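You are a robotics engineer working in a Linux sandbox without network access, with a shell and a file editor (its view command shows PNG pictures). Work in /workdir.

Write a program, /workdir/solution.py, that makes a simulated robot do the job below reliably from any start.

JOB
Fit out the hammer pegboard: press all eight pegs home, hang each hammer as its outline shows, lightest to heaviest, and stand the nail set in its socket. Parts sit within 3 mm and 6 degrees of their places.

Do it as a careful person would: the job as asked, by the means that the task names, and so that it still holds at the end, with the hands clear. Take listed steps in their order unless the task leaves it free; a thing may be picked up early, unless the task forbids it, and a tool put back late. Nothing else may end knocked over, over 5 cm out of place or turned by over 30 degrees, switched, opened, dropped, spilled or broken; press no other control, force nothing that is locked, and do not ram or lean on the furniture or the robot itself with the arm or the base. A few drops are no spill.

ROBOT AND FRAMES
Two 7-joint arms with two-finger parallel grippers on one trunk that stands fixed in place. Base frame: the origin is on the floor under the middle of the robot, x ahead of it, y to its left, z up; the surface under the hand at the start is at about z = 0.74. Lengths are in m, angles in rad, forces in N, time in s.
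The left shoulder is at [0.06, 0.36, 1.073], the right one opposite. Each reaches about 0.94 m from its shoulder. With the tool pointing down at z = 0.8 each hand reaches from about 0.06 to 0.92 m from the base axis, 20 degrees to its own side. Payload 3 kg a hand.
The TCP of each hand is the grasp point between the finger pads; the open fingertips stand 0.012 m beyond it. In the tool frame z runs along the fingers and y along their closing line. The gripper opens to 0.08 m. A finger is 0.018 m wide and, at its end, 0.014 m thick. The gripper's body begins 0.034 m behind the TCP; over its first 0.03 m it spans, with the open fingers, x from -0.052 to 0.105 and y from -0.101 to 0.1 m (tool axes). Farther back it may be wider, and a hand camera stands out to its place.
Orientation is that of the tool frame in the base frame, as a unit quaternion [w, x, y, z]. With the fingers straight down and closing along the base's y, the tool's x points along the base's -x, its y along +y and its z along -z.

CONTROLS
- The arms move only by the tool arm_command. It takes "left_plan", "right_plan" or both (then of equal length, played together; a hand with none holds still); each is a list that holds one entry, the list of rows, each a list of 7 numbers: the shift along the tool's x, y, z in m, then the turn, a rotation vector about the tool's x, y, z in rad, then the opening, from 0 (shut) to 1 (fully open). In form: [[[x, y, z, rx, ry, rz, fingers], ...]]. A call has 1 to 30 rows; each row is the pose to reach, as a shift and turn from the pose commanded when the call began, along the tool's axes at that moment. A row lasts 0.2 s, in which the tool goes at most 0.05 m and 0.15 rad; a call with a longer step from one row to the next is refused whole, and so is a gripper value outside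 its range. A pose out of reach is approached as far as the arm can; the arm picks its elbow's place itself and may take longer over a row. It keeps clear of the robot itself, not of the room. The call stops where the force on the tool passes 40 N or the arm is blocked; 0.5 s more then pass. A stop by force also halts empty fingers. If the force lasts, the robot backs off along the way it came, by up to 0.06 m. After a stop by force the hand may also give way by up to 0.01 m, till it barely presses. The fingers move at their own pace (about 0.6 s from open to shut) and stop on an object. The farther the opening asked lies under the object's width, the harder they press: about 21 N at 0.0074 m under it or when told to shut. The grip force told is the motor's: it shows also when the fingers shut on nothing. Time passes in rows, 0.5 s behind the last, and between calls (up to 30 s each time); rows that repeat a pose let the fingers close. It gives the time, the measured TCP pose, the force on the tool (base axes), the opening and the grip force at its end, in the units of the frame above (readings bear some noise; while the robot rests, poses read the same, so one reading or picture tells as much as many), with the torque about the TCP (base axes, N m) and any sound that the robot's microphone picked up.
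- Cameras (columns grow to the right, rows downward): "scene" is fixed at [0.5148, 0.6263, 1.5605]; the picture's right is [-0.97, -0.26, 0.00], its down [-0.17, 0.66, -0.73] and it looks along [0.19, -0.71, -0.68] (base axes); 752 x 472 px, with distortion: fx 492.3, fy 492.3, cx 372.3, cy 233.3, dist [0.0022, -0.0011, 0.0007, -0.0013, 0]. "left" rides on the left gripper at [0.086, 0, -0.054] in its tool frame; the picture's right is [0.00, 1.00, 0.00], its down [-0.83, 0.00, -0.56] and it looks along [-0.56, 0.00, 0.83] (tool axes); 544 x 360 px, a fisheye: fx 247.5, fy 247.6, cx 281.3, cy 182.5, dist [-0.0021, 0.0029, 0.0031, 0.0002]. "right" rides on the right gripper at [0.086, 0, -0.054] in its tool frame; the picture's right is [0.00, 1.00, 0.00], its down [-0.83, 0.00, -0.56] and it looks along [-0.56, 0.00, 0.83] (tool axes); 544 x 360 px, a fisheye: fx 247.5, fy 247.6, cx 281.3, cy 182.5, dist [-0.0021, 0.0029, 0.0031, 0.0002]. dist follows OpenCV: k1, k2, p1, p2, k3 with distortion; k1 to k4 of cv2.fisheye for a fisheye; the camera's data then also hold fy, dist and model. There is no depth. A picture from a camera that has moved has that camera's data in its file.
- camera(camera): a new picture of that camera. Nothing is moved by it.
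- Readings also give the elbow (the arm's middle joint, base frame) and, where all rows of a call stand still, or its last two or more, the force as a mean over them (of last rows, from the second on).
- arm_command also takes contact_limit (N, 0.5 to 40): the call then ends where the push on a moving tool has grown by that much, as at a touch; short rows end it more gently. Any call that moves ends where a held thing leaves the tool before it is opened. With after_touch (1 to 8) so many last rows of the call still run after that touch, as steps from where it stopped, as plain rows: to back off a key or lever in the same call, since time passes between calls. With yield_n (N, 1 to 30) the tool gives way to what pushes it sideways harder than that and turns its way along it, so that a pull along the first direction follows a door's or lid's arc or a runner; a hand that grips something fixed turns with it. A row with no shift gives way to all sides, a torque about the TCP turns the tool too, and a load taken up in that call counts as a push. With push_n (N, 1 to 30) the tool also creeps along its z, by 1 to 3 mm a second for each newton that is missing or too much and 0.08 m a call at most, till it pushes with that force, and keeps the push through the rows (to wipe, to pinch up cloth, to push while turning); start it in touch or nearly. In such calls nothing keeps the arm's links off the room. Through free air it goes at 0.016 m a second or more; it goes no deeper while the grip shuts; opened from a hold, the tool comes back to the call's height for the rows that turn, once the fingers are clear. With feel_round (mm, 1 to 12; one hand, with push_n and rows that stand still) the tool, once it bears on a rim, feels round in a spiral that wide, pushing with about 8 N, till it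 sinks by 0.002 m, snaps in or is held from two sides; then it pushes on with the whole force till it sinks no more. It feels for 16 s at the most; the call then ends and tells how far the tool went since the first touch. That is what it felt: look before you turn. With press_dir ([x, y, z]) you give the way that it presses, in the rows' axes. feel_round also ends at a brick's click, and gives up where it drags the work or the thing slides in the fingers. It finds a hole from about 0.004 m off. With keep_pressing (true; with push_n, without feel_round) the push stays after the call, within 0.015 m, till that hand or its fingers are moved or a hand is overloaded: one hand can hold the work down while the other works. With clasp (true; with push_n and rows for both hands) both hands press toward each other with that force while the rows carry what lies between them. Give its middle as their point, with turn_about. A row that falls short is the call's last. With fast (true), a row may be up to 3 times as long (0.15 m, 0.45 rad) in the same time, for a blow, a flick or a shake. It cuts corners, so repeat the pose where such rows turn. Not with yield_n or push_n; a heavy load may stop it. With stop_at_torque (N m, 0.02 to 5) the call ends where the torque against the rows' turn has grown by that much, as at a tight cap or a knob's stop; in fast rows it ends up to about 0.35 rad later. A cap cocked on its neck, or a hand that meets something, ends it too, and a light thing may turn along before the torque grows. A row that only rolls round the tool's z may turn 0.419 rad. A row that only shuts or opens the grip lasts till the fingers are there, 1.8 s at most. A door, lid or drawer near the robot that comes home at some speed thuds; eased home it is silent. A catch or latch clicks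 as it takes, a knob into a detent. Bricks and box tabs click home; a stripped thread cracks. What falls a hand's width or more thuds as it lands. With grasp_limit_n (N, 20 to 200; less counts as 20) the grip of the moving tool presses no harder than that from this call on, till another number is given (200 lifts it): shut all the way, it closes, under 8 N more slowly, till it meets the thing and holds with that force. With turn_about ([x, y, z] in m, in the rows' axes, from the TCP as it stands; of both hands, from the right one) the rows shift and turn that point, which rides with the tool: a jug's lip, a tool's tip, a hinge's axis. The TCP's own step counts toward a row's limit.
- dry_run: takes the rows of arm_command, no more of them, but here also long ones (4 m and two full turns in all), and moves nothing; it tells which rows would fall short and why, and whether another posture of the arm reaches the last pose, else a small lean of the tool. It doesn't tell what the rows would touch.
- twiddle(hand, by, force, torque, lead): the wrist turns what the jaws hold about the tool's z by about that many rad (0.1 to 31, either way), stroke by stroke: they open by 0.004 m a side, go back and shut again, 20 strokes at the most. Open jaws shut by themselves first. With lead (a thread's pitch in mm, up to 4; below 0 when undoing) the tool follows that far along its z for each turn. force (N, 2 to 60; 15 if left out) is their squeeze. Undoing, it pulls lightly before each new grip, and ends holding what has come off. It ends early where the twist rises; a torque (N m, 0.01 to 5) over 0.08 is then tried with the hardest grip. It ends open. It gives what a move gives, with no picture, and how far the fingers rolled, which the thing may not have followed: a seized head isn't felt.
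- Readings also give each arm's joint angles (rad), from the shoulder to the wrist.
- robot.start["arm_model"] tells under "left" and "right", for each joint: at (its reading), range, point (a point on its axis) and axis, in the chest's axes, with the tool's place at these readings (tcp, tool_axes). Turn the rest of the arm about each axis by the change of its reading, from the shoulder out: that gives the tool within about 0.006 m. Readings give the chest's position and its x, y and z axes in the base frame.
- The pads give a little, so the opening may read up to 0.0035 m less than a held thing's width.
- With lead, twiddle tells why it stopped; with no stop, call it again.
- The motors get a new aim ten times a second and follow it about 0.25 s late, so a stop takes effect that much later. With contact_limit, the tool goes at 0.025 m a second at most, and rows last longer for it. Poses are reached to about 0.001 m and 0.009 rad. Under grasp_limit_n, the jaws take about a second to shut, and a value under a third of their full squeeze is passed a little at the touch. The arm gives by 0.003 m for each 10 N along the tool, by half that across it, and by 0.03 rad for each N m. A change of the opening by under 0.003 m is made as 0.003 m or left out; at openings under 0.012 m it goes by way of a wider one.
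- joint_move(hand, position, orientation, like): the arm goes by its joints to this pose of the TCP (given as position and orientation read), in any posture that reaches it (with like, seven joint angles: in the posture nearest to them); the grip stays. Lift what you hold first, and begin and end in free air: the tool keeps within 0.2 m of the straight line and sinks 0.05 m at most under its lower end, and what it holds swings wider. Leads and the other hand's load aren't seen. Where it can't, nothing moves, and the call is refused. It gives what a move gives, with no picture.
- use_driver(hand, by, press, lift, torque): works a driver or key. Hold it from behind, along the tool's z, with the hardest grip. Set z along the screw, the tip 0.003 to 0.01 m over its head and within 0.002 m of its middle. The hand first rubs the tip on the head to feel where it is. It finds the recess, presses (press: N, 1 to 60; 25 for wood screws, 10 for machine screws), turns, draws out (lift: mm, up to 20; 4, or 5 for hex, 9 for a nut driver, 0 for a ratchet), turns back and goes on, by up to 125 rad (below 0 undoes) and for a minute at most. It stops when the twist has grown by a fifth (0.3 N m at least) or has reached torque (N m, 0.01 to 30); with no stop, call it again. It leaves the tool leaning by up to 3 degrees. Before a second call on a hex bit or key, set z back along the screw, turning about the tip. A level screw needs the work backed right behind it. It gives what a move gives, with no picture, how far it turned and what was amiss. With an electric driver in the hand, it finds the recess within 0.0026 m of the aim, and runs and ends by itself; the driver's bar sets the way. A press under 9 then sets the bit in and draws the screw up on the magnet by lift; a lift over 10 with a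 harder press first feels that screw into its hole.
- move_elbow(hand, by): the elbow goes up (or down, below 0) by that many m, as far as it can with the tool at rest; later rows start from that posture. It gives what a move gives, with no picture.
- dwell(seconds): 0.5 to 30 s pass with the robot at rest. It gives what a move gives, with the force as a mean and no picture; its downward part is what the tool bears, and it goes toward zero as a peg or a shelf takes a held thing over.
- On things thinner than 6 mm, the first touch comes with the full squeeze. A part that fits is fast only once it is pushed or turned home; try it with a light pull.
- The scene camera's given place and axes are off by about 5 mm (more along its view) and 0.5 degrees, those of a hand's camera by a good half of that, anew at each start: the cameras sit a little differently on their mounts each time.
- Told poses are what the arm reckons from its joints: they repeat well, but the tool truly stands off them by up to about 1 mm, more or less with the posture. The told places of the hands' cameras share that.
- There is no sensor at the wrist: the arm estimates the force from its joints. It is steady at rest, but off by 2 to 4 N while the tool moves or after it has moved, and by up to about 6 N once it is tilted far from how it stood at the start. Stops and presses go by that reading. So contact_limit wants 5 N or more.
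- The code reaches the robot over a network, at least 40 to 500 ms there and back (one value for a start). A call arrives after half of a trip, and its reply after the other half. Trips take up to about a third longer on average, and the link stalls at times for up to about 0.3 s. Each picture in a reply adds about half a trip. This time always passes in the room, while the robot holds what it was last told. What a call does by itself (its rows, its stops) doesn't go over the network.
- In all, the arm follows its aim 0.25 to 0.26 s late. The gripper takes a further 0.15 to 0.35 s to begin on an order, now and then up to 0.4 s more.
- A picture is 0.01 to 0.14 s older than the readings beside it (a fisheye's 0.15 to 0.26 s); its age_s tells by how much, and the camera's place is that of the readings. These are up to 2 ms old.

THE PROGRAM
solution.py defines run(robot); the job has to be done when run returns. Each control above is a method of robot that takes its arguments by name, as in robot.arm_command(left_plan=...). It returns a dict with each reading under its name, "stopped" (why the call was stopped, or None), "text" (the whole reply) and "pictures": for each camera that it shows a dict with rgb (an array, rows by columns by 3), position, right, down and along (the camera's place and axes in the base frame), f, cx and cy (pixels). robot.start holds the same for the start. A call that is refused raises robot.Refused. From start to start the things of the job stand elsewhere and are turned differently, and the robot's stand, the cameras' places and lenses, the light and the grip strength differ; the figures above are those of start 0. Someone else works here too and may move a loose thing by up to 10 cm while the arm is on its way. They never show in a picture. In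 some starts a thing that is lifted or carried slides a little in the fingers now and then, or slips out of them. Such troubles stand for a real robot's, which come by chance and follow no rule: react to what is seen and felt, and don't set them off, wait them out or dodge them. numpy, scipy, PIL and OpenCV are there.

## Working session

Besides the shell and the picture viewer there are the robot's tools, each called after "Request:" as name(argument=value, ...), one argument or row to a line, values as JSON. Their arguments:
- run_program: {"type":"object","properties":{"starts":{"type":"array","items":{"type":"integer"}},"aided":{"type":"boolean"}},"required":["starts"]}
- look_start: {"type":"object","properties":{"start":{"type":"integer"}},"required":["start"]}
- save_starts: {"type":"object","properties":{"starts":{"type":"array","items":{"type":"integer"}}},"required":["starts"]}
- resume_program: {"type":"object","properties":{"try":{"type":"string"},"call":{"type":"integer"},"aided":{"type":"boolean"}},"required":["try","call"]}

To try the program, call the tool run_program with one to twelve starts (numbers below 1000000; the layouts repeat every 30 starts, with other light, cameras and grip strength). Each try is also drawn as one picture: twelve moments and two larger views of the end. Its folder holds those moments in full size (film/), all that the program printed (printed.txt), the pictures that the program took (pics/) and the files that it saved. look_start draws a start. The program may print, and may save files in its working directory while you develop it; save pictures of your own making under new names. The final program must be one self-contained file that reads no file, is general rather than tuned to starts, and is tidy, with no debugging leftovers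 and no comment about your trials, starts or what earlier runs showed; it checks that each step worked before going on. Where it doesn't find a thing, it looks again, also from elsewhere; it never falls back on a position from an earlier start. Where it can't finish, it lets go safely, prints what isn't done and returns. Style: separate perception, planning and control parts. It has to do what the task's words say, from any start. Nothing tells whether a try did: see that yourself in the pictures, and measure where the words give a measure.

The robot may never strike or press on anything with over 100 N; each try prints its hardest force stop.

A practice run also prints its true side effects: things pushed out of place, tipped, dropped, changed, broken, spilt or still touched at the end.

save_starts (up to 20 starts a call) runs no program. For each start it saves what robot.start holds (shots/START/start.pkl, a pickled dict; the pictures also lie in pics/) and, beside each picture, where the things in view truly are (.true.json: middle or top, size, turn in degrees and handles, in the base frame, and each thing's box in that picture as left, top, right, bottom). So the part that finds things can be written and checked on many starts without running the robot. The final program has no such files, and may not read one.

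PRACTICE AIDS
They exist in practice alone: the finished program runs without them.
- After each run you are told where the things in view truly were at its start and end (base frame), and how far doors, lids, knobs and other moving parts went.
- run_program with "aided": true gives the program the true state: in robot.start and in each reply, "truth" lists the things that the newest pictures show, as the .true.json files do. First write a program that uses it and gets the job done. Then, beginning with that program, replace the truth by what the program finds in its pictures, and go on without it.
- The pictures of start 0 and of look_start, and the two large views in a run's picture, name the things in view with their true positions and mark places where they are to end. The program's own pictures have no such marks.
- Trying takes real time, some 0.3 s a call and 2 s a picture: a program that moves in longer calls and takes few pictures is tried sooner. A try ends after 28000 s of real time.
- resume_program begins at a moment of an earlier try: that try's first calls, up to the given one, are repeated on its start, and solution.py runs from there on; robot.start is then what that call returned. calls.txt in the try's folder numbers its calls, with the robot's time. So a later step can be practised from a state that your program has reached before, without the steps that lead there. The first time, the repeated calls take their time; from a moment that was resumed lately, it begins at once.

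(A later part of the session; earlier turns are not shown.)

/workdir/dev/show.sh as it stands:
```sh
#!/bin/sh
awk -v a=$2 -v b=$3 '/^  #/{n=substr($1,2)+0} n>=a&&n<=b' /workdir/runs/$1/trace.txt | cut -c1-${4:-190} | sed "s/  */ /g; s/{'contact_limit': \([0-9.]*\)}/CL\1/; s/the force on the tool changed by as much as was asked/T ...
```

Request:
run_program(
  starts=[40020,41041,42062,43083,44104,45125,46146,47167,48188,49209,50230,51251],
)

```text
start 40020: the program ran to its end; ended at 1106 s after 493 calls; force stops 0; side effects: none; picture: runs/027_start40020/film.png
truly, at the start (base frame, m): yellow tack hammer middle [0.656, -0.193, 0.748], turned -102.0 degrees; green curved claw hammer middle [0.729, -0.333, 0.751], turned -87.0 degrees; black straight claw hammer middle [0.695, 0.205, 0.752], turned -90.0 degrees; white cross peen hammer middle [0.75, 0.038, 0.753], turned -85.0 degrees; nail set middle [0.684, -0.434, 0.756], turned -90.0 degrees; hammer peg middle [0.622, -0.041, 0.782], turned -90.0 degrees; hammer peg middle [0.622, -0.089, 0.782], turned -90.0 degrees; hammer peg middle [0.664, -0.041, 0.782], turned -90.0 degrees; hammer peg middle [0.664, -0.089, 0.782], turned -90.0 degrees; hammer peg middle [0.706, -0.041, 0.782], turned -90.0 degrees; hammer peg middle [0.706, -0.089, 0.782], turned -90.0 degrees; hammer peg middle [0.748, -0.041, 0.782], turned -90.0 degrees; hammer peg middle [0.748, -0.089, 0.782], turned -90.0 degrees
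truly, at the end (base frame, m): yellow tack hammer middle [0.856, 0.138, 0.917], turned -90.0 degrees; green curved claw hammer middle [0.853, 0.02, 0.905], turned -90.0 degrees; black straight claw hammer middle [0.853, -0.121, 0.9], turned -90.0 degrees; white cross peen hammer middle [0.85, -0.244, 0.909], turned -89.0 degrees; nail set middle [0.839, -0.309, 0.877], turned -90.0 degrees; hammer peg middle [0.848, 0.156, 1.008], turned 90.0 degrees; hammer peg middle [0.848, 0.114, 1.008], turned 89.0 degrees; hammer peg middle [0.848, 0.045, 1.006], turned 90.0 degrees; hammer peg middle [0.848, -0.002, 1.001], turned 90.0 degrees; hammer peg middle [0.848, -0.093, 1.0], turned 86.0 degrees; hammer peg middle [0.848, -0.142, 1.007], turned 91.0 degrees; hammer peg middle [0.848, -0.265, 0.991], turned -88.0 degrees; hammer peg middle [0.848, -0.219, 0.991], turned -90.0 degrees
#421 nail set: it slipped out of the fingers 
#493 Done: the pegs, the hammers and the nail set are home. 
#493 calls 493 t 1105.3 cpu 82.710279897

start 41041: the program ran to its end; ended at 893 s after 430 calls; force stops 0; side effects: none; picture: runs/027_start41041/film.png
truly, at the start (base frame, m): yellow tack hammer middle [0.663, -0.177, 0.748], turned -100.0 degrees; green curved claw hammer middle [0.706, -0.318, 0.751], turned -96.0 degrees; black straight claw hammer middle [0.675, 0.218, 0.752], turned -79.0 degrees; white cross peen hammer middle [0.705, 0.043, 0.753], turned -102.0 degrees; nail set middle [0.684, -0.434, 0.756], turned -90.0 degrees; hammer peg middle [0.622, -0.041, 0.782], turned -90.0 degrees; hammer peg middle [0.622, -0.089, 0.782], turned -90.0 degrees; hammer peg middle [0.664, -0.041, 0.782], turned -90.0 degrees; hammer peg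 middle [0.664, -0.089, 0.782], turned -90.0 degrees; hammer peg middle [0.706, -0.041, 0.782], turned -90.0 degrees; hammer peg middle [0.706, -0.089, 0.782], turned -90.0 degrees; hammer peg middle [0.748, -0.041, 0.782], turned -90.0 degrees; hammer peg middle [0.748, -0.089, 0.782], turned -90.0 degrees
truly, at the end (base frame, m): yellow tack hammer middle [0.855, 0.139, 0.917], turned -90.0 degrees; green curved claw hammer middle [0.854, 0.021, 0.905], turned -90.0 degrees; black straight claw hammer middle [0.853, -0.121, 0.901], turned -90.0 degrees; white cross peen hammer middle [0.851, -0.245, 0.909], turned -89.0 degrees; nail set middle [0.839, -0.31, 0.877], turned -90.0 degrees; hammer peg middle [0.848, 0.156, 1.008], turned 90.0 degrees; hammer peg middle [0.848, 0.114, 1.008], turned 62.0 degrees; hammer peg middle [0.848, 0.046, 1.006], turned 90.0 degrees; hammer peg middle [0.848, -0.001, 1.001], turned 90.0 degrees; hammer peg middle [0.848, -0.094, 1.001], turned 88.0 degrees; hammer peg middle [0.848, -0.143, 1.007], turned 91.0 degrees; hammer peg middle [0.848, -0.265, 0.991], turned -88.0 degrees; hammer peg middle [0.848, -0.219, 0.991], turned -90.0 degrees
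#430 Done: the pegs, the hammers and the nail set are home. 
#430 calls 430 t 892.8 cpu 65.428261787

start 42062: the program ran to its end; ended at 871 s after 408 calls; force stops 0; side effects: none; picture: runs/027_start42062/film.png
truly, at the start (base frame, m): yellow tack hammer middle [0.679, -0.157, 0.748], turned -93.0 degrees; green curved claw hammer middle [0.727, -0.294, 0.751], turned -87.0 degrees; black straight claw hammer middle [0.682, 0.272, 0.752], turned -79.0 degrees; white cross peen hammer middle [0.704, 0.111, 0.753], turned -86.0 degrees; nail set middle [0.684, -0.384, 0.756], turned -90.0 degrees; hammer peg middle [0.622, 0.009, 0.782], turned -90.0 degrees; hammer peg middle [0.622, -0.039, 0.782], turned -90.0 degrees; hammer peg middle [0.664, 0.009, 0.782], turned -90.0 degrees; hammer peg middle [0.664, -0.039, 0.782], turned -90.0 degrees; hammer peg middle [0.706, 0.009, 0.782], turned -90.0 degrees; hammer peg middle [0.706, -0.039, 0.782], turned -90.0 degrees; hammer peg middle [0.748, 0.009, 0.782], turned -90.0 degrees; hammer peg middle [0.748, -0.039, 0.782], turned -90.0 degrees
truly, at the end (base frame, m): yellow tack hammer middle [0.856, 0.19, 0.917], turned -90.0 degrees; green curved claw hammer middle [0.853, 0.071, 0.905], turned -91.0 degrees; black straight claw hammer middle [0.854, -0.071, 0.9], turned -90.0 degrees; white cross peen hammer middle [0.851, -0.194, 0.909], turned -89.0 degrees; nail set middle [0.84, -0.259, 0.877], turned -89.0 degrees; hammer peg middle [0.848, 0.164, 1.008], turned 89.0 degrees; hammer peg middle [0.848, 0.206, 1.008], turned -90.0 degrees; hammer peg middle [0.848, 0.095, 1.006], turned 90.0 degrees; hammer peg middle [0.848, 0.048, 1.001], turned 89.0 degrees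; hammer peg middle [0.848, -0.043, 1.0], turned 88.0 degrees; hammer peg middle [0.848, -0.093, 1.007], turned -9.0 degrees; hammer peg middle [0.848, -0.215, 0.991], turned -88.0 degrees; hammer peg middle [0.848, -0.169, 0.991], turned -90.0 degrees
#408 Done: the pegs, the hammers and the nail set are home. 
#408 calls 408 t 871.3 cpu 71.366149295

start 43083: the program ran to its end; ended at 811 s after 408 calls; force stops 0; side effects: none; picture: runs/027_start43083/film.png
truly, at the start (base frame, m): yellow tack hammer middle [0.665, -0.128, 0.748], turned -97.0 degrees; green curved claw hammer middle [0.704, -0.27, 0.751], turned -94.0 degrees; black straight claw hammer middle [0.674, 0.234, 0.752], turned -94.0 degrees; white cross peen hammer middle [0.655, 0.098, 0.753], turned -88.0 degrees; nail set middle [0.684, -0.384, 0.756], turned -90.0 degrees; hammer peg middle [0.622, 0.009, 0.782], turned -90.0 degrees; hammer peg middle [0.622, -0.039, 0.782], turned -90.0 degrees; hammer peg middle [0.664, 0.009, 0.782], turned -90.0 degrees; hammer peg middle [0.664, -0.039, 0.782], turned -90.0 degrees; hammer peg middle [0.706, 0.009, 0.782], turned -90.0 degrees; hammer peg middle [0.706, -0.039, 0.782], turned -90.0 degrees; hammer peg middle [0.748, 0.009, 0.782], turned -90.0 degrees; hammer peg middle [0.748, -0.039, 0.782], turned -90.0 degrees
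truly, at the end (base frame, m): yellow tack hammer middle [0.855, 0.189, 0.917], turned -90.0 degrees; green curved claw hammer middle [0.854, 0.071, 0.904], turned -91.0 degrees; black straight claw hammer middle [0.854, -0.071, 0.901], turned -89.0 degrees; white cross peen hammer middle [0.85, -0.194, 0.909], turned -90.0 degrees; nail set middle [0.839, -0.259, 0.877], turned -89.0 degrees; hammer peg middle [0.848, 0.164, 1.008], turned 90.0 degrees; hammer peg middle [0.848, 0.206, 1.008], turned -90.0 degrees; hammer peg middle [0.848, 0.095, 1.006], turned 90.0 degrees; hammer peg middle [0.848, 0.049, 1.001], turned 89.0 degrees; hammer peg middle [0.848, -0.044, 1.001], turned 90.0 degrees; hammer peg middle [0.848, -0.093, 1.007], turned 3.0 degrees; hammer peg middle [0.848, -0.215, 0.991], turned -88.0 degrees; hammer peg middle [0.848, -0.169, 0.991], turned -90.0 degrees
#408 Done: the pegs, the hammers and the nail set are home. 
#408 calls 408 t 811.3 cpu 63.49891679

start 44104: the program ran to its end; ended at 827 s after 445 calls; force stops 0; side effects: none; picture: runs/027_start44104/film.png
truly, at the start (base frame, m): yellow tack hammer middle [0.662, -0.077, 0.748], turned -100.0 degrees; green curved claw hammer middle [0.703, -0.244, 0.751], turned -86.0 degrees; black straight claw hammer middle [0.679, 0.333, 0.752], turned -91.0 degrees; white cross peen hammer middle [0.744, 0.167, 0.753], turned -100.0 degrees; nail set middle [0.684, -0.334, 0.756], turned -90.0 degrees; hammer peg middle [0.622, 0.059, 0.782], turned -90.0 degrees; hammer peg middle [0.622, 0.011, 0.782], turned -90.0 degrees; hammer peg middle [0.664, 0.059, 0.782], turned -90.0 degrees; hammer peg middle [0.664, 0.011, 0.782], turned -90.0 degrees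; hammer peg middle [0.706, 0.059, 0.782], turned -90.0 degrees; hammer peg middle [0.706, 0.011, 0.782], turned -90.0 degrees; hammer peg middle [0.748, 0.059, 0.782], turned -90.0 degrees; hammer peg middle [0.748, 0.011, 0.782], turned -90.0 degrees
truly, at the end (base frame, m): yellow tack hammer middle [0.856, 0.239, 0.917], turned -90.0 degrees; green curved claw hammer middle [0.853, 0.12, 0.905], turned -90.0 degrees; black straight claw hammer middle [0.853, -0.022, 0.901], turned -90.0 degrees; white cross peen hammer middle [0.852, -0.145, 0.909], turned -90.0 degrees; nail set middle [0.839, -0.21, 0.877], turned -90.0 degrees; hammer peg middle [0.848, -0.165, 0.991], turned -89.0 degrees; hammer peg middle [0.848, -0.119, 0.991], turned 92.0 degrees; hammer peg middle [0.848, 0.006, 1.0], turned 92.0 degrees; hammer peg middle [0.848, -0.043, 1.007], turned 91.0 degrees; hammer peg middle [0.848, 0.145, 1.005], turned 89.0 degrees; hammer peg middle [0.848, 0.098, 1.001], turned 92.0 degrees; hammer peg middle [0.848, 0.256, 1.008], turned -11.0 degrees; hammer peg middle [0.848, 0.214, 1.008], turned 91.0 degrees
#445 Done: the pegs, the hammers and the nail set are home. 
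#445 calls 445 t 827.0 cpu 70.183443288

start 45125: the program ran to its end; ended at 782 s after 426 calls; force stops 0; side effects: none; picture: runs/027_start45125/film.png
truly, at the start (base frame, m): yellow tack hammer middle [0.704, -0.148, 0.748], turned -97.0 degrees; green curved claw hammer middle [0.717, -0.276, 0.751], turned -94.0 degrees; black straight claw hammer middle [0.668, 0.284, 0.752], turned -84.0 degrees; white cross peen hammer middle [0.703, 0.137, 0.753], turned -98.0 degrees; nail set middle [0.684, -0.384, 0.756], turned -90.0 degrees; hammer peg middle [0.622, 0.009, 0.782], turned -90.0 degrees; hammer peg middle [0.622, -0.039, 0.782], turned -90.0 degrees; hammer peg middle [0.664, 0.009, 0.782], turned -90.0 degrees; hammer peg middle [0.664, -0.039, 0.782], turned -90.0 degrees; hammer peg middle [0.706, 0.009, 0.782], turned -90.0 degrees; hammer peg middle [0.706, -0.039, 0.782], turned -90.0 degrees; hammer peg middle [0.748, 0.009, 0.782], turned -90.0 degrees; hammer peg middle [0.748, -0.039, 0.782], turned -90.0 degrees
truly, at the end (base frame, m): yellow tack hammer middle [0.855, 0.189, 0.917], turned -89.0 degrees; green curved claw hammer middle [0.853, 0.071, 0.905], turned -90.0 degrees; black straight claw hammer middle [0.853, -0.071, 0.901], turned -90.0 degrees; white cross peen hammer middle [0.85, -0.194, 0.909], turned -90.0 degrees; nail set middle [0.839, -0.26, 0.877], turned -90.0 degrees; hammer peg middle [0.848, 0.164, 1.008], turned 90.0 degrees; hammer peg middle [0.848, 0.206, 1.008], turned -90.0 degrees; hammer peg middle [0.848, 0.095, 1.006], turned 90.0 degrees; hammer peg middle [0.848, 0.049, 1.001], turned 90.0 degrees; hammer peg middle [0.848, -0.044, 1.001], turned 90.0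 degrees; hammer peg middle [0.848, -0.093, 1.007], turned 47.0 degrees; hammer peg middle [0.848, -0.215, 0.991], turned -88.0 degrees; hammer peg middle [0.848, -0.169, 0.991], turned -90.0 degrees
#426 Done: the pegs, the hammers and the nail set are home. 
#426 calls 426 t 781.5 cpu 64.466139814

start 46146: the program ran to its end; ended at 848 s after 396 calls; force stops 0; side effects: none; picture: runs/027_start46146/film.png
truly, at the start (base frame, m): yellow tack hammer middle [0.701, -0.135, 0.748], turned -96.0 degrees; green curved claw hammer middle [0.679, -0.31, 0.751], turned -88.0 degrees; black straight claw hammer middle [0.691, 0.288, 0.752], turned -84.0 degrees; white cross peen hammer middle [0.709, 0.111, 0.753], turned -100.0 degrees; nail set middle [0.684, -0.384, 0.756], turned -90.0 degrees; hammer peg middle [0.622, 0.009, 0.782], turned -90.0 degrees; hammer peg middle [0.622, -0.039, 0.782], turned -90.0 degrees; hammer peg middle [0.664, 0.009, 0.782], turned -90.0 degrees; hammer peg middle [0.664, -0.039, 0.782], turned -90.0 degrees; hammer peg middle [0.706, 0.009, 0.782], turned -90.0 degrees; hammer peg middle [0.706, -0.039, 0.782], turned -90.0 degrees; hammer peg middle [0.748, 0.009, 0.782], turned -90.0 degrees; hammer peg middle [0.748, -0.039, 0.782], turned -90.0 degrees
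truly, at the end (base frame, m): yellow tack hammer middle [0.855, 0.188, 0.917], turned -90.0 degrees; green curved claw hammer middle [0.853, 0.071, 0.905], turned -90.0 degrees; black straight claw hammer middle [0.854, -0.072, 0.9], turned -90.0 degrees; white cross peen hammer middle [0.851, -0.195, 0.909], turned -89.0 degrees; nail set middle [0.839, -0.259, 0.877], turned -90.0 degrees; hammer peg middle [0.848, 0.164, 1.008], turned 90.0 degrees; hammer peg middle [0.848, 0.206, 1.008], turned -90.0 degrees; hammer peg middle [0.848, 0.095, 1.006], turned 90.0 degrees; hammer peg middle [0.848, 0.049, 1.001], turned 90.0 degrees; hammer peg middle [0.848, -0.044, 1.0], turned 89.0 degrees; hammer peg middle [0.848, -0.092, 1.007], turned 25.0 degrees; hammer peg middle [0.848, -0.215, 0.991], turned -88.0 degrees; hammer peg middle [0.848, -0.169, 0.991], turned -89.0 degrees
#396 Done: the pegs, the hammers and the nail set are home. 
#396 calls 396 t 847.4 cpu 59.887348258

start 47167: the program ran to its end; ended at 723 s after 389 calls; force stops 0; side effects: none; picture: runs/027_start47167/film.png
truly, at the start (base frame, m): yellow tack hammer middle [0.671, -0.143, 0.748], turned -85.0 degrees; green curved claw hammer middle [0.697, -0.284, 0.751], turned -80.0 degrees; black straight claw hammer middle [0.71, 0.289, 0.752], turned -83.0 degrees; white cross peen hammer middle [0.693, 0.098, 0.753], turned -101.0 degrees; nail set middle [0.684, -0.384, 0.756], turned -90.0 degrees; hammer peg middle [0.622, 0.009, 0.782], turned -90.0 degrees; hammer peg middle [0.622, -0.039, 0.782], turned -90.0 degrees; hammer peg middle [0.664, 0.009, 0.782], turned -90.0 degrees; hammer peg middle [0.664, -0.039, 0.782], turned -90.0 degrees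; hammer peg middle [0.706, 0.009, 0.782], turned -90.0 degrees; hammer peg middle [0.706, -0.039, 0.782], turned -90.0 degrees; hammer peg middle [0.748, 0.009, 0.782], turned -90.0 degrees; hammer peg middle [0.748, -0.039, 0.782], turned -90.0 degrees
truly, at the end (base frame, m): yellow tack hammer middle [0.856, 0.187, 0.917], turned -89.0 degrees; green curved claw hammer middle [0.853, 0.071, 0.904], turned -90.0 degrees; black straight claw hammer middle [0.854, -0.072, 0.9], turned -90.0 degrees; white cross peen hammer middle [0.85, -0.194, 0.909], turned -89.0 degrees; nail set middle [0.841, -0.26, 0.877], turned -90.0 degrees; hammer peg middle [0.848, 0.164, 1.008], turned 90.0 degrees; hammer peg middle [0.848, 0.206, 1.008], turned -90.0 degrees; hammer peg middle [0.848, 0.095, 1.005], turned 90.0 degrees; hammer peg middle [0.848, 0.048, 1.001], turned 90.0 degrees; hammer peg middle [0.848, -0.044, 1.0], turned 90.0 degrees; hammer peg middle [0.848, -0.093, 1.007], turned 11.0 degrees; hammer peg middle [0.848, -0.215, 0.991], turned -87.0 degrees; hammer peg middle [0.848, -0.169, 0.991], turned -90.0 degrees
#389 Done: the pegs, the hammers and the nail set are home. 
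#389 calls 389 t 722.9 cpu 64.267025729

start 48188: the program ran to its end; ended at 737 s after 388 calls; force stops 0; side effects: none; picture: runs/027_start48188/film.png
truly, at the start (base frame, m): yellow tack hammer middle [0.664, -0.158, 0.748], turned -80.0 degrees; green curved claw hammer middle [0.717, -0.298, 0.751], turned -97.0 degrees; black straight claw hammer middle [0.714, 0.261, 0.752], turned -90.0 degrees; white cross peen hammer middle [0.658, 0.111, 0.753], turned -92.0 degrees; nail set middle [0.684, -0.384, 0.756], turned -90.0 degrees; hammer peg middle [0.622, 0.009, 0.782], turned -90.0 degrees; hammer peg middle [0.622, -0.039, 0.782], turned -90.0 degrees; hammer peg middle [0.664, 0.009, 0.782], turned -90.0 degrees; hammer peg middle [0.664, -0.039, 0.782], turned -90.0 degrees; hammer peg middle [0.706, 0.009, 0.782], turned -90.0 degrees; hammer peg middle [0.706, -0.039, 0.782], turned -90.0 degrees; hammer peg middle [0.748, 0.009, 0.782], turned -90.0 degrees; hammer peg middle [0.748, -0.039, 0.782], turned -90.0 degrees
truly, at the end (base frame, m): yellow tack hammer middle [0.855, 0.189, 0.917], turned -90.0 degrees; green curved claw hammer middle [0.855, 0.071, 0.905], turned -90.0 degrees; black straight claw hammer middle [0.853, -0.07, 0.9], turned -90.0 degrees; white cross peen hammer middle [0.851, -0.195, 0.909], turned -90.0 degrees; nail set middle [0.839, -0.258, 0.877], turned -90.0 degrees; hammer peg middle [0.848, 0.164, 1.008], turned 91.0 degrees; hammer peg middle [0.848, 0.206, 1.008], turned -91.0 degrees; hammer peg middle [0.848, 0.096, 1.006], turned 90.0 degrees; hammer peg middle [0.848, 0.049, 1.002], turned 89.0 degrees; hammer peg middle [0.848, -0.043, 1.0], turned 88.0 degrees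; hammer peg middle [0.848, -0.092, 1.007], turned -89.0 degrees; hammer peg middle [0.848, -0.215, 0.99], turned -86.0 degrees; hammer peg middle [0.848, -0.169, 0.991], turned -90.0 degrees
#388 Done: the pegs, the hammers and the nail set are home. 
#388 calls 388 t 737.2 cpu 61.712308214

start 49209: the program ran to its end; ended at 876 s after 413 calls; force stops 0; side effects: none; picture: runs/027_start49209/film.png
truly, at the start (base frame, m): yellow tack hammer middle [0.71, -0.177, 0.748], turned -85.0 degrees; green curved claw hammer middle [0.688, -0.299, 0.751], turned -92.0 degrees; black straight claw hammer middle [0.693, 0.226, 0.752], turned -89.0 degrees; white cross peen hammer middle [0.714, 0.094, 0.753], turned -82.0 degrees; nail set middle [0.684, -0.384, 0.756], turned -90.0 degrees; hammer peg middle [0.622, 0.009, 0.782], turned -90.0 degrees; hammer peg middle [0.622, -0.039, 0.782], turned -90.0 degrees; hammer peg middle [0.664, 0.009, 0.782], turned -90.0 degrees; hammer peg middle [0.664, -0.039, 0.782], turned -90.0 degrees; hammer peg middle [0.706, 0.009, 0.782], turned -90.0 degrees; hammer peg middle [0.706, -0.039, 0.782], turned -90.0 degrees; hammer peg middle [0.748, 0.009, 0.782], turned -90.0 degrees; hammer peg middle [0.748, -0.039, 0.782], turned -90.0 degrees; worn face middle [0.583, -0.5, 0.757], turned -90.0 degrees
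truly, at the end (base frame, m): yellow tack hammer middle [0.855, 0.189, 0.917], turned -90.0 degrees; green curved claw hammer middle [0.853, 0.071, 0.905], turned -90.0 degrees; black straight claw hammer middle [0.854, -0.071, 0.901], turned -90.0 degrees; white cross peen hammer middle [0.851, -0.194, 0.909], turned -89.0 degrees; nail set middle [0.84, -0.259, 0.877], turned -89.0 degrees; hammer peg middle [0.848, 0.164, 1.008], turned 90.0 degrees; hammer peg middle [0.848, 0.206, 1.008], turned -90.0 degrees; hammer peg middle [0.848, 0.096, 1.006], turned 90.0 degrees; hammer peg middle [0.848, 0.049, 1.001], turned 89.0 degrees; hammer peg middle [0.848, -0.044, 1.001], turned 90.0 degrees; hammer peg middle [0.848, -0.093, 1.007], turned 2.0 degrees; hammer peg middle [0.848, -0.215, 0.991], turned -88.0 degrees; hammer peg middle [0.848, -0.169, 0.991], turned -90.0 degrees
#413 Done: the pegs, the hammers and the nail set are home. 
#413 calls 413 t 875.7 cpu 69.118797717

start 50230: the program ran to its end; ended at 873 s after 429 calls; force stops 0; side effects: none; picture: runs/027_start50230/film.png
truly, at the start (base frame, m): yellow tack hammer middle [0.724, -0.162, 0.748], turned -92.0 degrees; green curved claw hammer middle [0.705, -0.301, 0.751], turned -86.0 degrees; black straight claw hammer middle [0.693, 0.279, 0.752], turned -94.0 degrees; white cross peen hammer middle [0.666, 0.112, 0.753], turned -81.0 degrees; nail set middle [0.684, -0.384, 0.756], turned -90.0 degrees; hammer peg middle [0.622, 0.009, 0.782], turned -90.0 degrees; hammer peg middle [0.622, -0.039, 0.782], turned -90.0 degrees; hammer peg middle [0.664, 0.009, 0.782], turned -90.0 degrees; hammer peg middle [0.664, -0.039, 0.782], turned -90.0 degrees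; hammer peg middle [0.706, 0.009, 0.782], turned -90.0 degrees; hammer peg middle [0.706, -0.039, 0.782], turned -90.0 degrees; hammer peg middle [0.748, 0.009, 0.782], turned -90.0 degrees; hammer peg middle [0.748, -0.039, 0.782], turned -90.0 degrees
truly, at the end (base frame, m): yellow tack hammer middle [0.856, 0.19, 0.917], turned -90.0 degrees; green curved claw hammer middle [0.854, 0.072, 0.905], turned -90.0 degrees; black straight claw hammer middle [0.852, -0.071, 0.901], turned -90.0 degrees; white cross peen hammer middle [0.851, -0.195, 0.909], turned -90.0 degrees; nail set middle [0.84, -0.258, 0.877], turned -90.0 degrees; hammer peg middle [0.848, 0.164, 1.008], turned 90.0 degrees; hammer peg middle [0.848, 0.206, 1.008], turned -90.0 degrees; hammer peg middle [0.848, 0.095, 1.006], turned 90.0 degrees; hammer peg middle [0.848, 0.049, 1.001], turned 89.0 degrees; hammer peg middle [0.848, -0.043, 1.0], turned 88.0 degrees; hammer peg middle [0.848, -0.092, 1.007], turned 53.0 degrees; hammer peg middle [0.848, -0.215, 0.991], turned -87.0 degrees; hammer peg middle [0.848, -0.169, 0.991], turned -90.0 degrees
#429 Done: the pegs, the hammers and the nail set are home. 
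#429 calls 429 t 873.1 cpu 69.791579666

start 51251: the program ran to its end; ended at 2056 s after 981 calls; force stops 9, the hardest at 61 N; side effects: none; picture: runs/027_start51251/film.png
truly, at the start (base frame, m): yellow tack hammer middle [0.666, -0.24, 0.748], turned -82.0 degrees; green curved claw hammer middle [0.696, -0.397, 0.751], turned -83.0 degrees; black straight claw hammer middle [0.688, 0.172, 0.752], turned -84.0 degrees; white cross peen hammer middle [0.749, 0.015, 0.753], turned -81.0 degrees; nail set middle [0.684, -0.484, 0.756], turned -90.0 degrees; hammer peg middle [0.622, -0.091, 0.782], turned -90.0 degrees; hammer peg middle [0.622, -0.139, 0.782], turned -90.0 degrees; hammer peg middle [0.664, -0.091, 0.782], turned -90.0 degrees; hammer peg middle [0.664, -0.139, 0.782], turned -90.0 degrees; hammer peg middle [0.706, -0.091, 0.782], turned -90.0 degrees; hammer peg middle [0.706, -0.139, 0.782], turned -90.0 degrees; hammer peg middle [0.748, -0.091, 0.782], turned -90.0 degrees; hammer peg middle [0.748, -0.139, 0.782], turned -90.0 degrees
truly, at the end (base frame, m): yellow tack hammer middle [0.666, -0.24, 0.748], turned -82.0 degrees; green curved claw hammer middle [0.853, -0.029, 0.905], turned -90.0 degrees; black straight claw hammer middle [0.853, -0.171, 0.901], turned -90.0 degrees; white cross peen hammer middle [0.85, -0.294, 0.909], turned -90.0 degrees; nail set middle [0.839, -0.359, 0.877], turned -90.0 degrees; hammer peg middle [0.848, -0.005, 1.006], turned -88.0 degrees; hammer peg middle [0.848, -0.052, 1.001], turned -48.0 degrees; hammer peg middle [0.847, 0.107, 1.007], turned 89.0 degrees; hammer peg middle [0.848, 0.063, 1.008], turned -91.0 degrees; hammer peg middle [0.848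, -0.192, 1.007], turned 11.0 degrees; hammer peg middle [0.848, -0.144, 1.001], turned 90.0 degrees; hammer peg middle [0.848, -0.269, 0.991], turned -84.0 degrees; hammer peg middle [0.848, -0.315, 0.99], turned -88.0 degrees
#38 peg 1 from the left: it isn't at its place 
#66 peg 1 from the left: the right hand fell short of its aim (stopped in row 3 (right hand): the force on the tool passed its limit at 40 N (th 
#69 peg 1 from the left: the right hand fell short of its aim (stopped in row 3 (right hand): the force on the tool passed its limit at 61 N (th 
#73 peg 1 from the left: the right hand fell short of its aim (stopped in row 3 (right hand): the force on the tool passed its limit at 46 N (th 
#80 peg 1 from the left: the right hand fell short of its aim (stopped in row 3 (right hand): the force on the tool passed its limit at 40 N (th 
#84 peg 1 from the left: the right hand fell short of its aim (stopped in row 3 (right hand): the force on the tool passed its limit at 48 N (th 
#89 peg 1 from the left: the right hand fell short of its aim (stopped in row 3 (right hand): the force on the tool passed its limit at 55 N (th 
#92 peg 1 from the left: the right hand fell short of its aim (stopped in row 3 (right hand): the force on the tool passed its limit at 45 N (th 
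#98 peg 1 from the left: the right hand fell short of its aim (stopped in row 3 (right hand): the force on the tool passed its limit at 49 N (th 
#104 peg 1 from the left: the right hand fell short of its aim (stopped in row 3 (right hand): the force on the tool passed its limit at 51 N (th 
#442 peg 1 from the left: no grasp takes it home 
#483 peg 1 from the left: no grasp takes it home 
#544 peg 1 from the left: it is nowhere to be seen 
#597 peg 1 from the left: it is not where it was 
#657 peg 1 from the left: it is nowhere to be seen 
#719 peg 1 from the left: it is nowhere to be seen 
#981 Not done: peg 1 from the left, 4 oz tack hammer. 
#981 calls 981 t 2056.1 cpu 301.834825411
```

```bash
cd /workdir && wc -l src/*.py && dev/show.sh 027_start51251 15 75 200 | head -120
```

```text
   78 src/a_geometry.py
  245 src/b_models.py
  409 src/c_perception.py
  283 src/d_planning.py
  280 src/e_passages.py
  145 src/f_control.py
  430 src/g_job.py
 1870 total
 #16 t=46 arm_c r [ 685.6 -256.9 975.5] F[-1.0, -0.5, 0.1] o26.2 
 #17 t=48 joint r [663.6 -89.8 870.1] F[-1.5, 0.9, 1.5] o26.2 
search_resting yellow s=0.68 v=0.55 w=0.59 (1.4s)
seen ['wa 0.86/1.00', 'ye 0.68/0.55']
update walnut [-0. -0.7 0. -0. -0. 0. ] 
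gap 6.0
 #20 t=54 arm_c r [663.7 -91.4 830.8] F[0.0, 1.1, 0.8] o26.2 CL15 
 #21 t=59 arm_c r [664. -91. 791.] F[-0.8, 1.7, -0.1] o26.2 CL9.0 
 #22 t=61 arm_c r [663.9 -91.2 790.3] F[-0.4, 1.7, 0.3] o9.1 
 #23 t=64 arm_c r [664.4 -91.2 875.8] F[-0.9, 1.3, -1.3] o9.1 
 #24 t=66 joint r [690.9 -32.4 914.2] F[-1.8, 1.3, -0.1] o9.1 
 #25 t=68 joint r [714.3 16.3 947. ] F[-1.1, 1.9, -1.0] o9.1 
 #26 t=69 joint r [738.1 65.9 980.1] F[-2.3, 0.3, -0.6] o9.1 
 #27 t=71 joint r [ 757.4 106.5 1007. ] F[-2.8, 0.7, -0.1] o9.1 
 #28 t=72 arm_c r [ 814.7 106.3 1007.2] F[-3.2, 2.0, 0.4] o9.1 
fit_held walnut s=0.98 v=0.86 w=0.97 moved [ 1.1 0. -0.5 -0. -0.4 0. ] (0.1s)
fit_board s=0.98 v=0.51 w=0.97 [ 871.5 -114. 739.6] yaw -0.01 (0.2s)
gap 11.9
 #31 t=75 arm_c r [ 822. 106.2 1009.5] F[-2.5, 1.3, -0.8] o9.1 
 #32 t=78 arm_c r [ 835. 106.3 1008.5] F[-3.7, 0.6, -0.3] o9.1 CL9.0 TOUCH 
 #33 t=82 arm_c r [ 840.9 106.3 1008.7] F[-26.9, -1.2, -1.1] o9.1 {'push_n': 28} ['heard: snap']
 #34 t=85 arm_c r [ 840.7 106.2 1008.8] F[-2.6, 2.0, 0.4] o26.2 
 #35 t=88 arm_c r [ 774.1 101.4 1010.1] F[-2.8, 0.0, -0.5] o26.2 
 #36 t=89 arm_c r [ 764.5 106.5 1009.3] F[-2.6, 0.5, 0.3] o26.2 
fit_board s=0.99 v=0.68 w=0.98 [ 871. -113.7 739.6] yaw 0.04 (0.2s)
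fit_placed walnut s=0.38 v=1.00 w=0.31 off [ 0. -0.7 0.5 0. -0.1 -0. ] (0.1s)
peg 1 from the left: it isn't at its place
 #39 t=93 joint r [ 660.6 -44.8 1056.6] F[-2.3, 2.0, -0.4] o26.2 
 #40 t=94 joint r [ 574.1 -170.9 1095.7] F[-1.5, 0.7, -0.7] o26.2 
 #41 t=96 joint r [ 470.5 -322.7 1144.4] F[-0.4, 1.5, -1.5] o26.2 
 #42 t=98 joint r [ 349.4 -500. 1200.1] F[0.0, 1.1, 0.7] o26.2 
 #43 t=100 joint l [ 462. 341.4 1124.7] F[-1.3, -0.4, -0.6] o80.1 
 #44 t=102 joint l [ 575.1 182.6 1050. ] F[-3.1, -1.1, -1.4] o80.1 
 #45 t=104 joint l [688.3 24.2 974.8] F[-2.2, -0.1, -1.1] o80.1 
search_resting walnut s=0.00 v=0.00 w=0.00 (1.2s)
seen 
update walnut LOST 
 #48 t=109 joint l [ 560.8 202.8 1059. ] F[-2.5, -0.3, -2.5] o80.1 
 #49 t=111 joint l [ 448.6 361.5 1134.8] F[-1.0, 0.0, -2.8] o80.1 
 #50 t=113 joint l [ 350.6 499.4 1200.2] F[-1.3, -0.7, -1.4] o80.1 
 #51 t=115 joint r [ 518.1 -377. 1087.6] F[-0.7, 0.3, 1.0] o26.2 
 #52 t=117 joint r [ 686.6 -255.2 976.4] F[-1.2, 0.7, 0.5] o26.2 
search_resting walnut s=0.00 v=0.00 w=0.00 (1.6s)
seen 
update walnut LOST 
plan_fetch right walnut cost 0.29 (1.6s)
 #55 t=123 joint r [ 663.8 -138.4 870.6] F[-2.0, 0.0, -0.1] o26.2 
seen ['wa 0.98/0.80', 'ye 0.78/1.00']
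update walnut [ 0.3 -0.1 0. -0. -0. 0. ] 
gap 13.2
 #58 t=128 arm_c r [ 664. -139. 830.7] F[-0.5, 0.3, 1.5] o26.2 CL15 
 #59 t=133 arm_c r [ 663.8 -138.5 791. ] F[-1.1, 0.8, 1.0] o26.2 CL9.0 
 #60 t=135 arm_c r [ 663.7 -138.6 791. ] F[-1.1, 0.8, 1.0] o9.1 
 #61 t=138 arm_c r [ 663.4 -138.9 875.3] F[0.2, 1.1, 0.0] o9.1 
 #62 t=140 joint r [690. -67.2 913.3] F[-1.6, 1.2, -0.7] o9.1 
 #63 t=142 joint r [714.3 -5.6 945.5] F[-1.2, 1.2, -0.1] o9.1 
 #64 t=143 joint r [737.6 56.1 979.6] F[-2.1, 0.8, -0.3] o9.1 
 #65 t=145 joint r [ 757.1 106.8 1006.9] F[-1.3, 1.2, -0.7] o9.1 
 #66 t=146 arm_c r [ 773.6 117.6 1003.5] F[-8.0, -0.5, -0.4] o9.1 the force on the tool passed its limit at 40 N (the readings are from after the stop) 
peg 1 from the left: the right hand fell short of its aim (stopped in row 3 (right hand): the force on the tool passed its limit at 40 N (the readings are from after the stop); the commanded pose is n
 #67 t=148 arm_c r [ 758.5 105.4 1007.1] F[-2.1, 2.0, -0.3] o9.1 
 #68 t=149 joint r [ 756.8 106.8 1007.3] F[-2.0, 0.6, -0.1] o9.1 
 #69 t=151 arm_c r [ 774.7 114.8 1003.2] F[-7.7, -0.2, -0.4] o9.1 the force on the tool passed its limit at 61 N (the readings are from after the stop) 
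peg 1 from the left: the right hand fell short of its aim (stopped in row 3 (right hand): the force on the tool passed its limit at 61 N (the readings are from after the stop); the commanded pose is n
 #70 t=152 arm_c r [ 757.4 105.7 1006.9] F[-1.9, 1.7, -0.7] o9.1 
 #71 t=154 joint r [ 756.8 106.6 1007.7] F[-2.0, 0.4, -1.1] o9.1 
 #72 t=156 joint r [ 756.9 106.8 1007.5] F[-2.8, 1.7, -0.3] o9.1 
 #73 t=157 arm_c r [ 786.5 111.1 1001.7] F[-6.8, -1.2, -0.9] o9.1 the force on the tool passed its limit at 46 N (the readings are from after the stop) 
peg 1 from the left: the right hand fell short of its aim (stopped in row 3 (right hand): the force on the tool passed its limit at 46 N (the readings are from after the stop); the commanded pose is n
 #74 t=159 arm_c r [ 758. 105.9 1008.5] F[-1.3, 1.6, -0.7] o9.1 
 #75 t=161 joint r [ 758. 106.2 1008.3] F[-1.9, 0.6, -1.2] o9.1 
```

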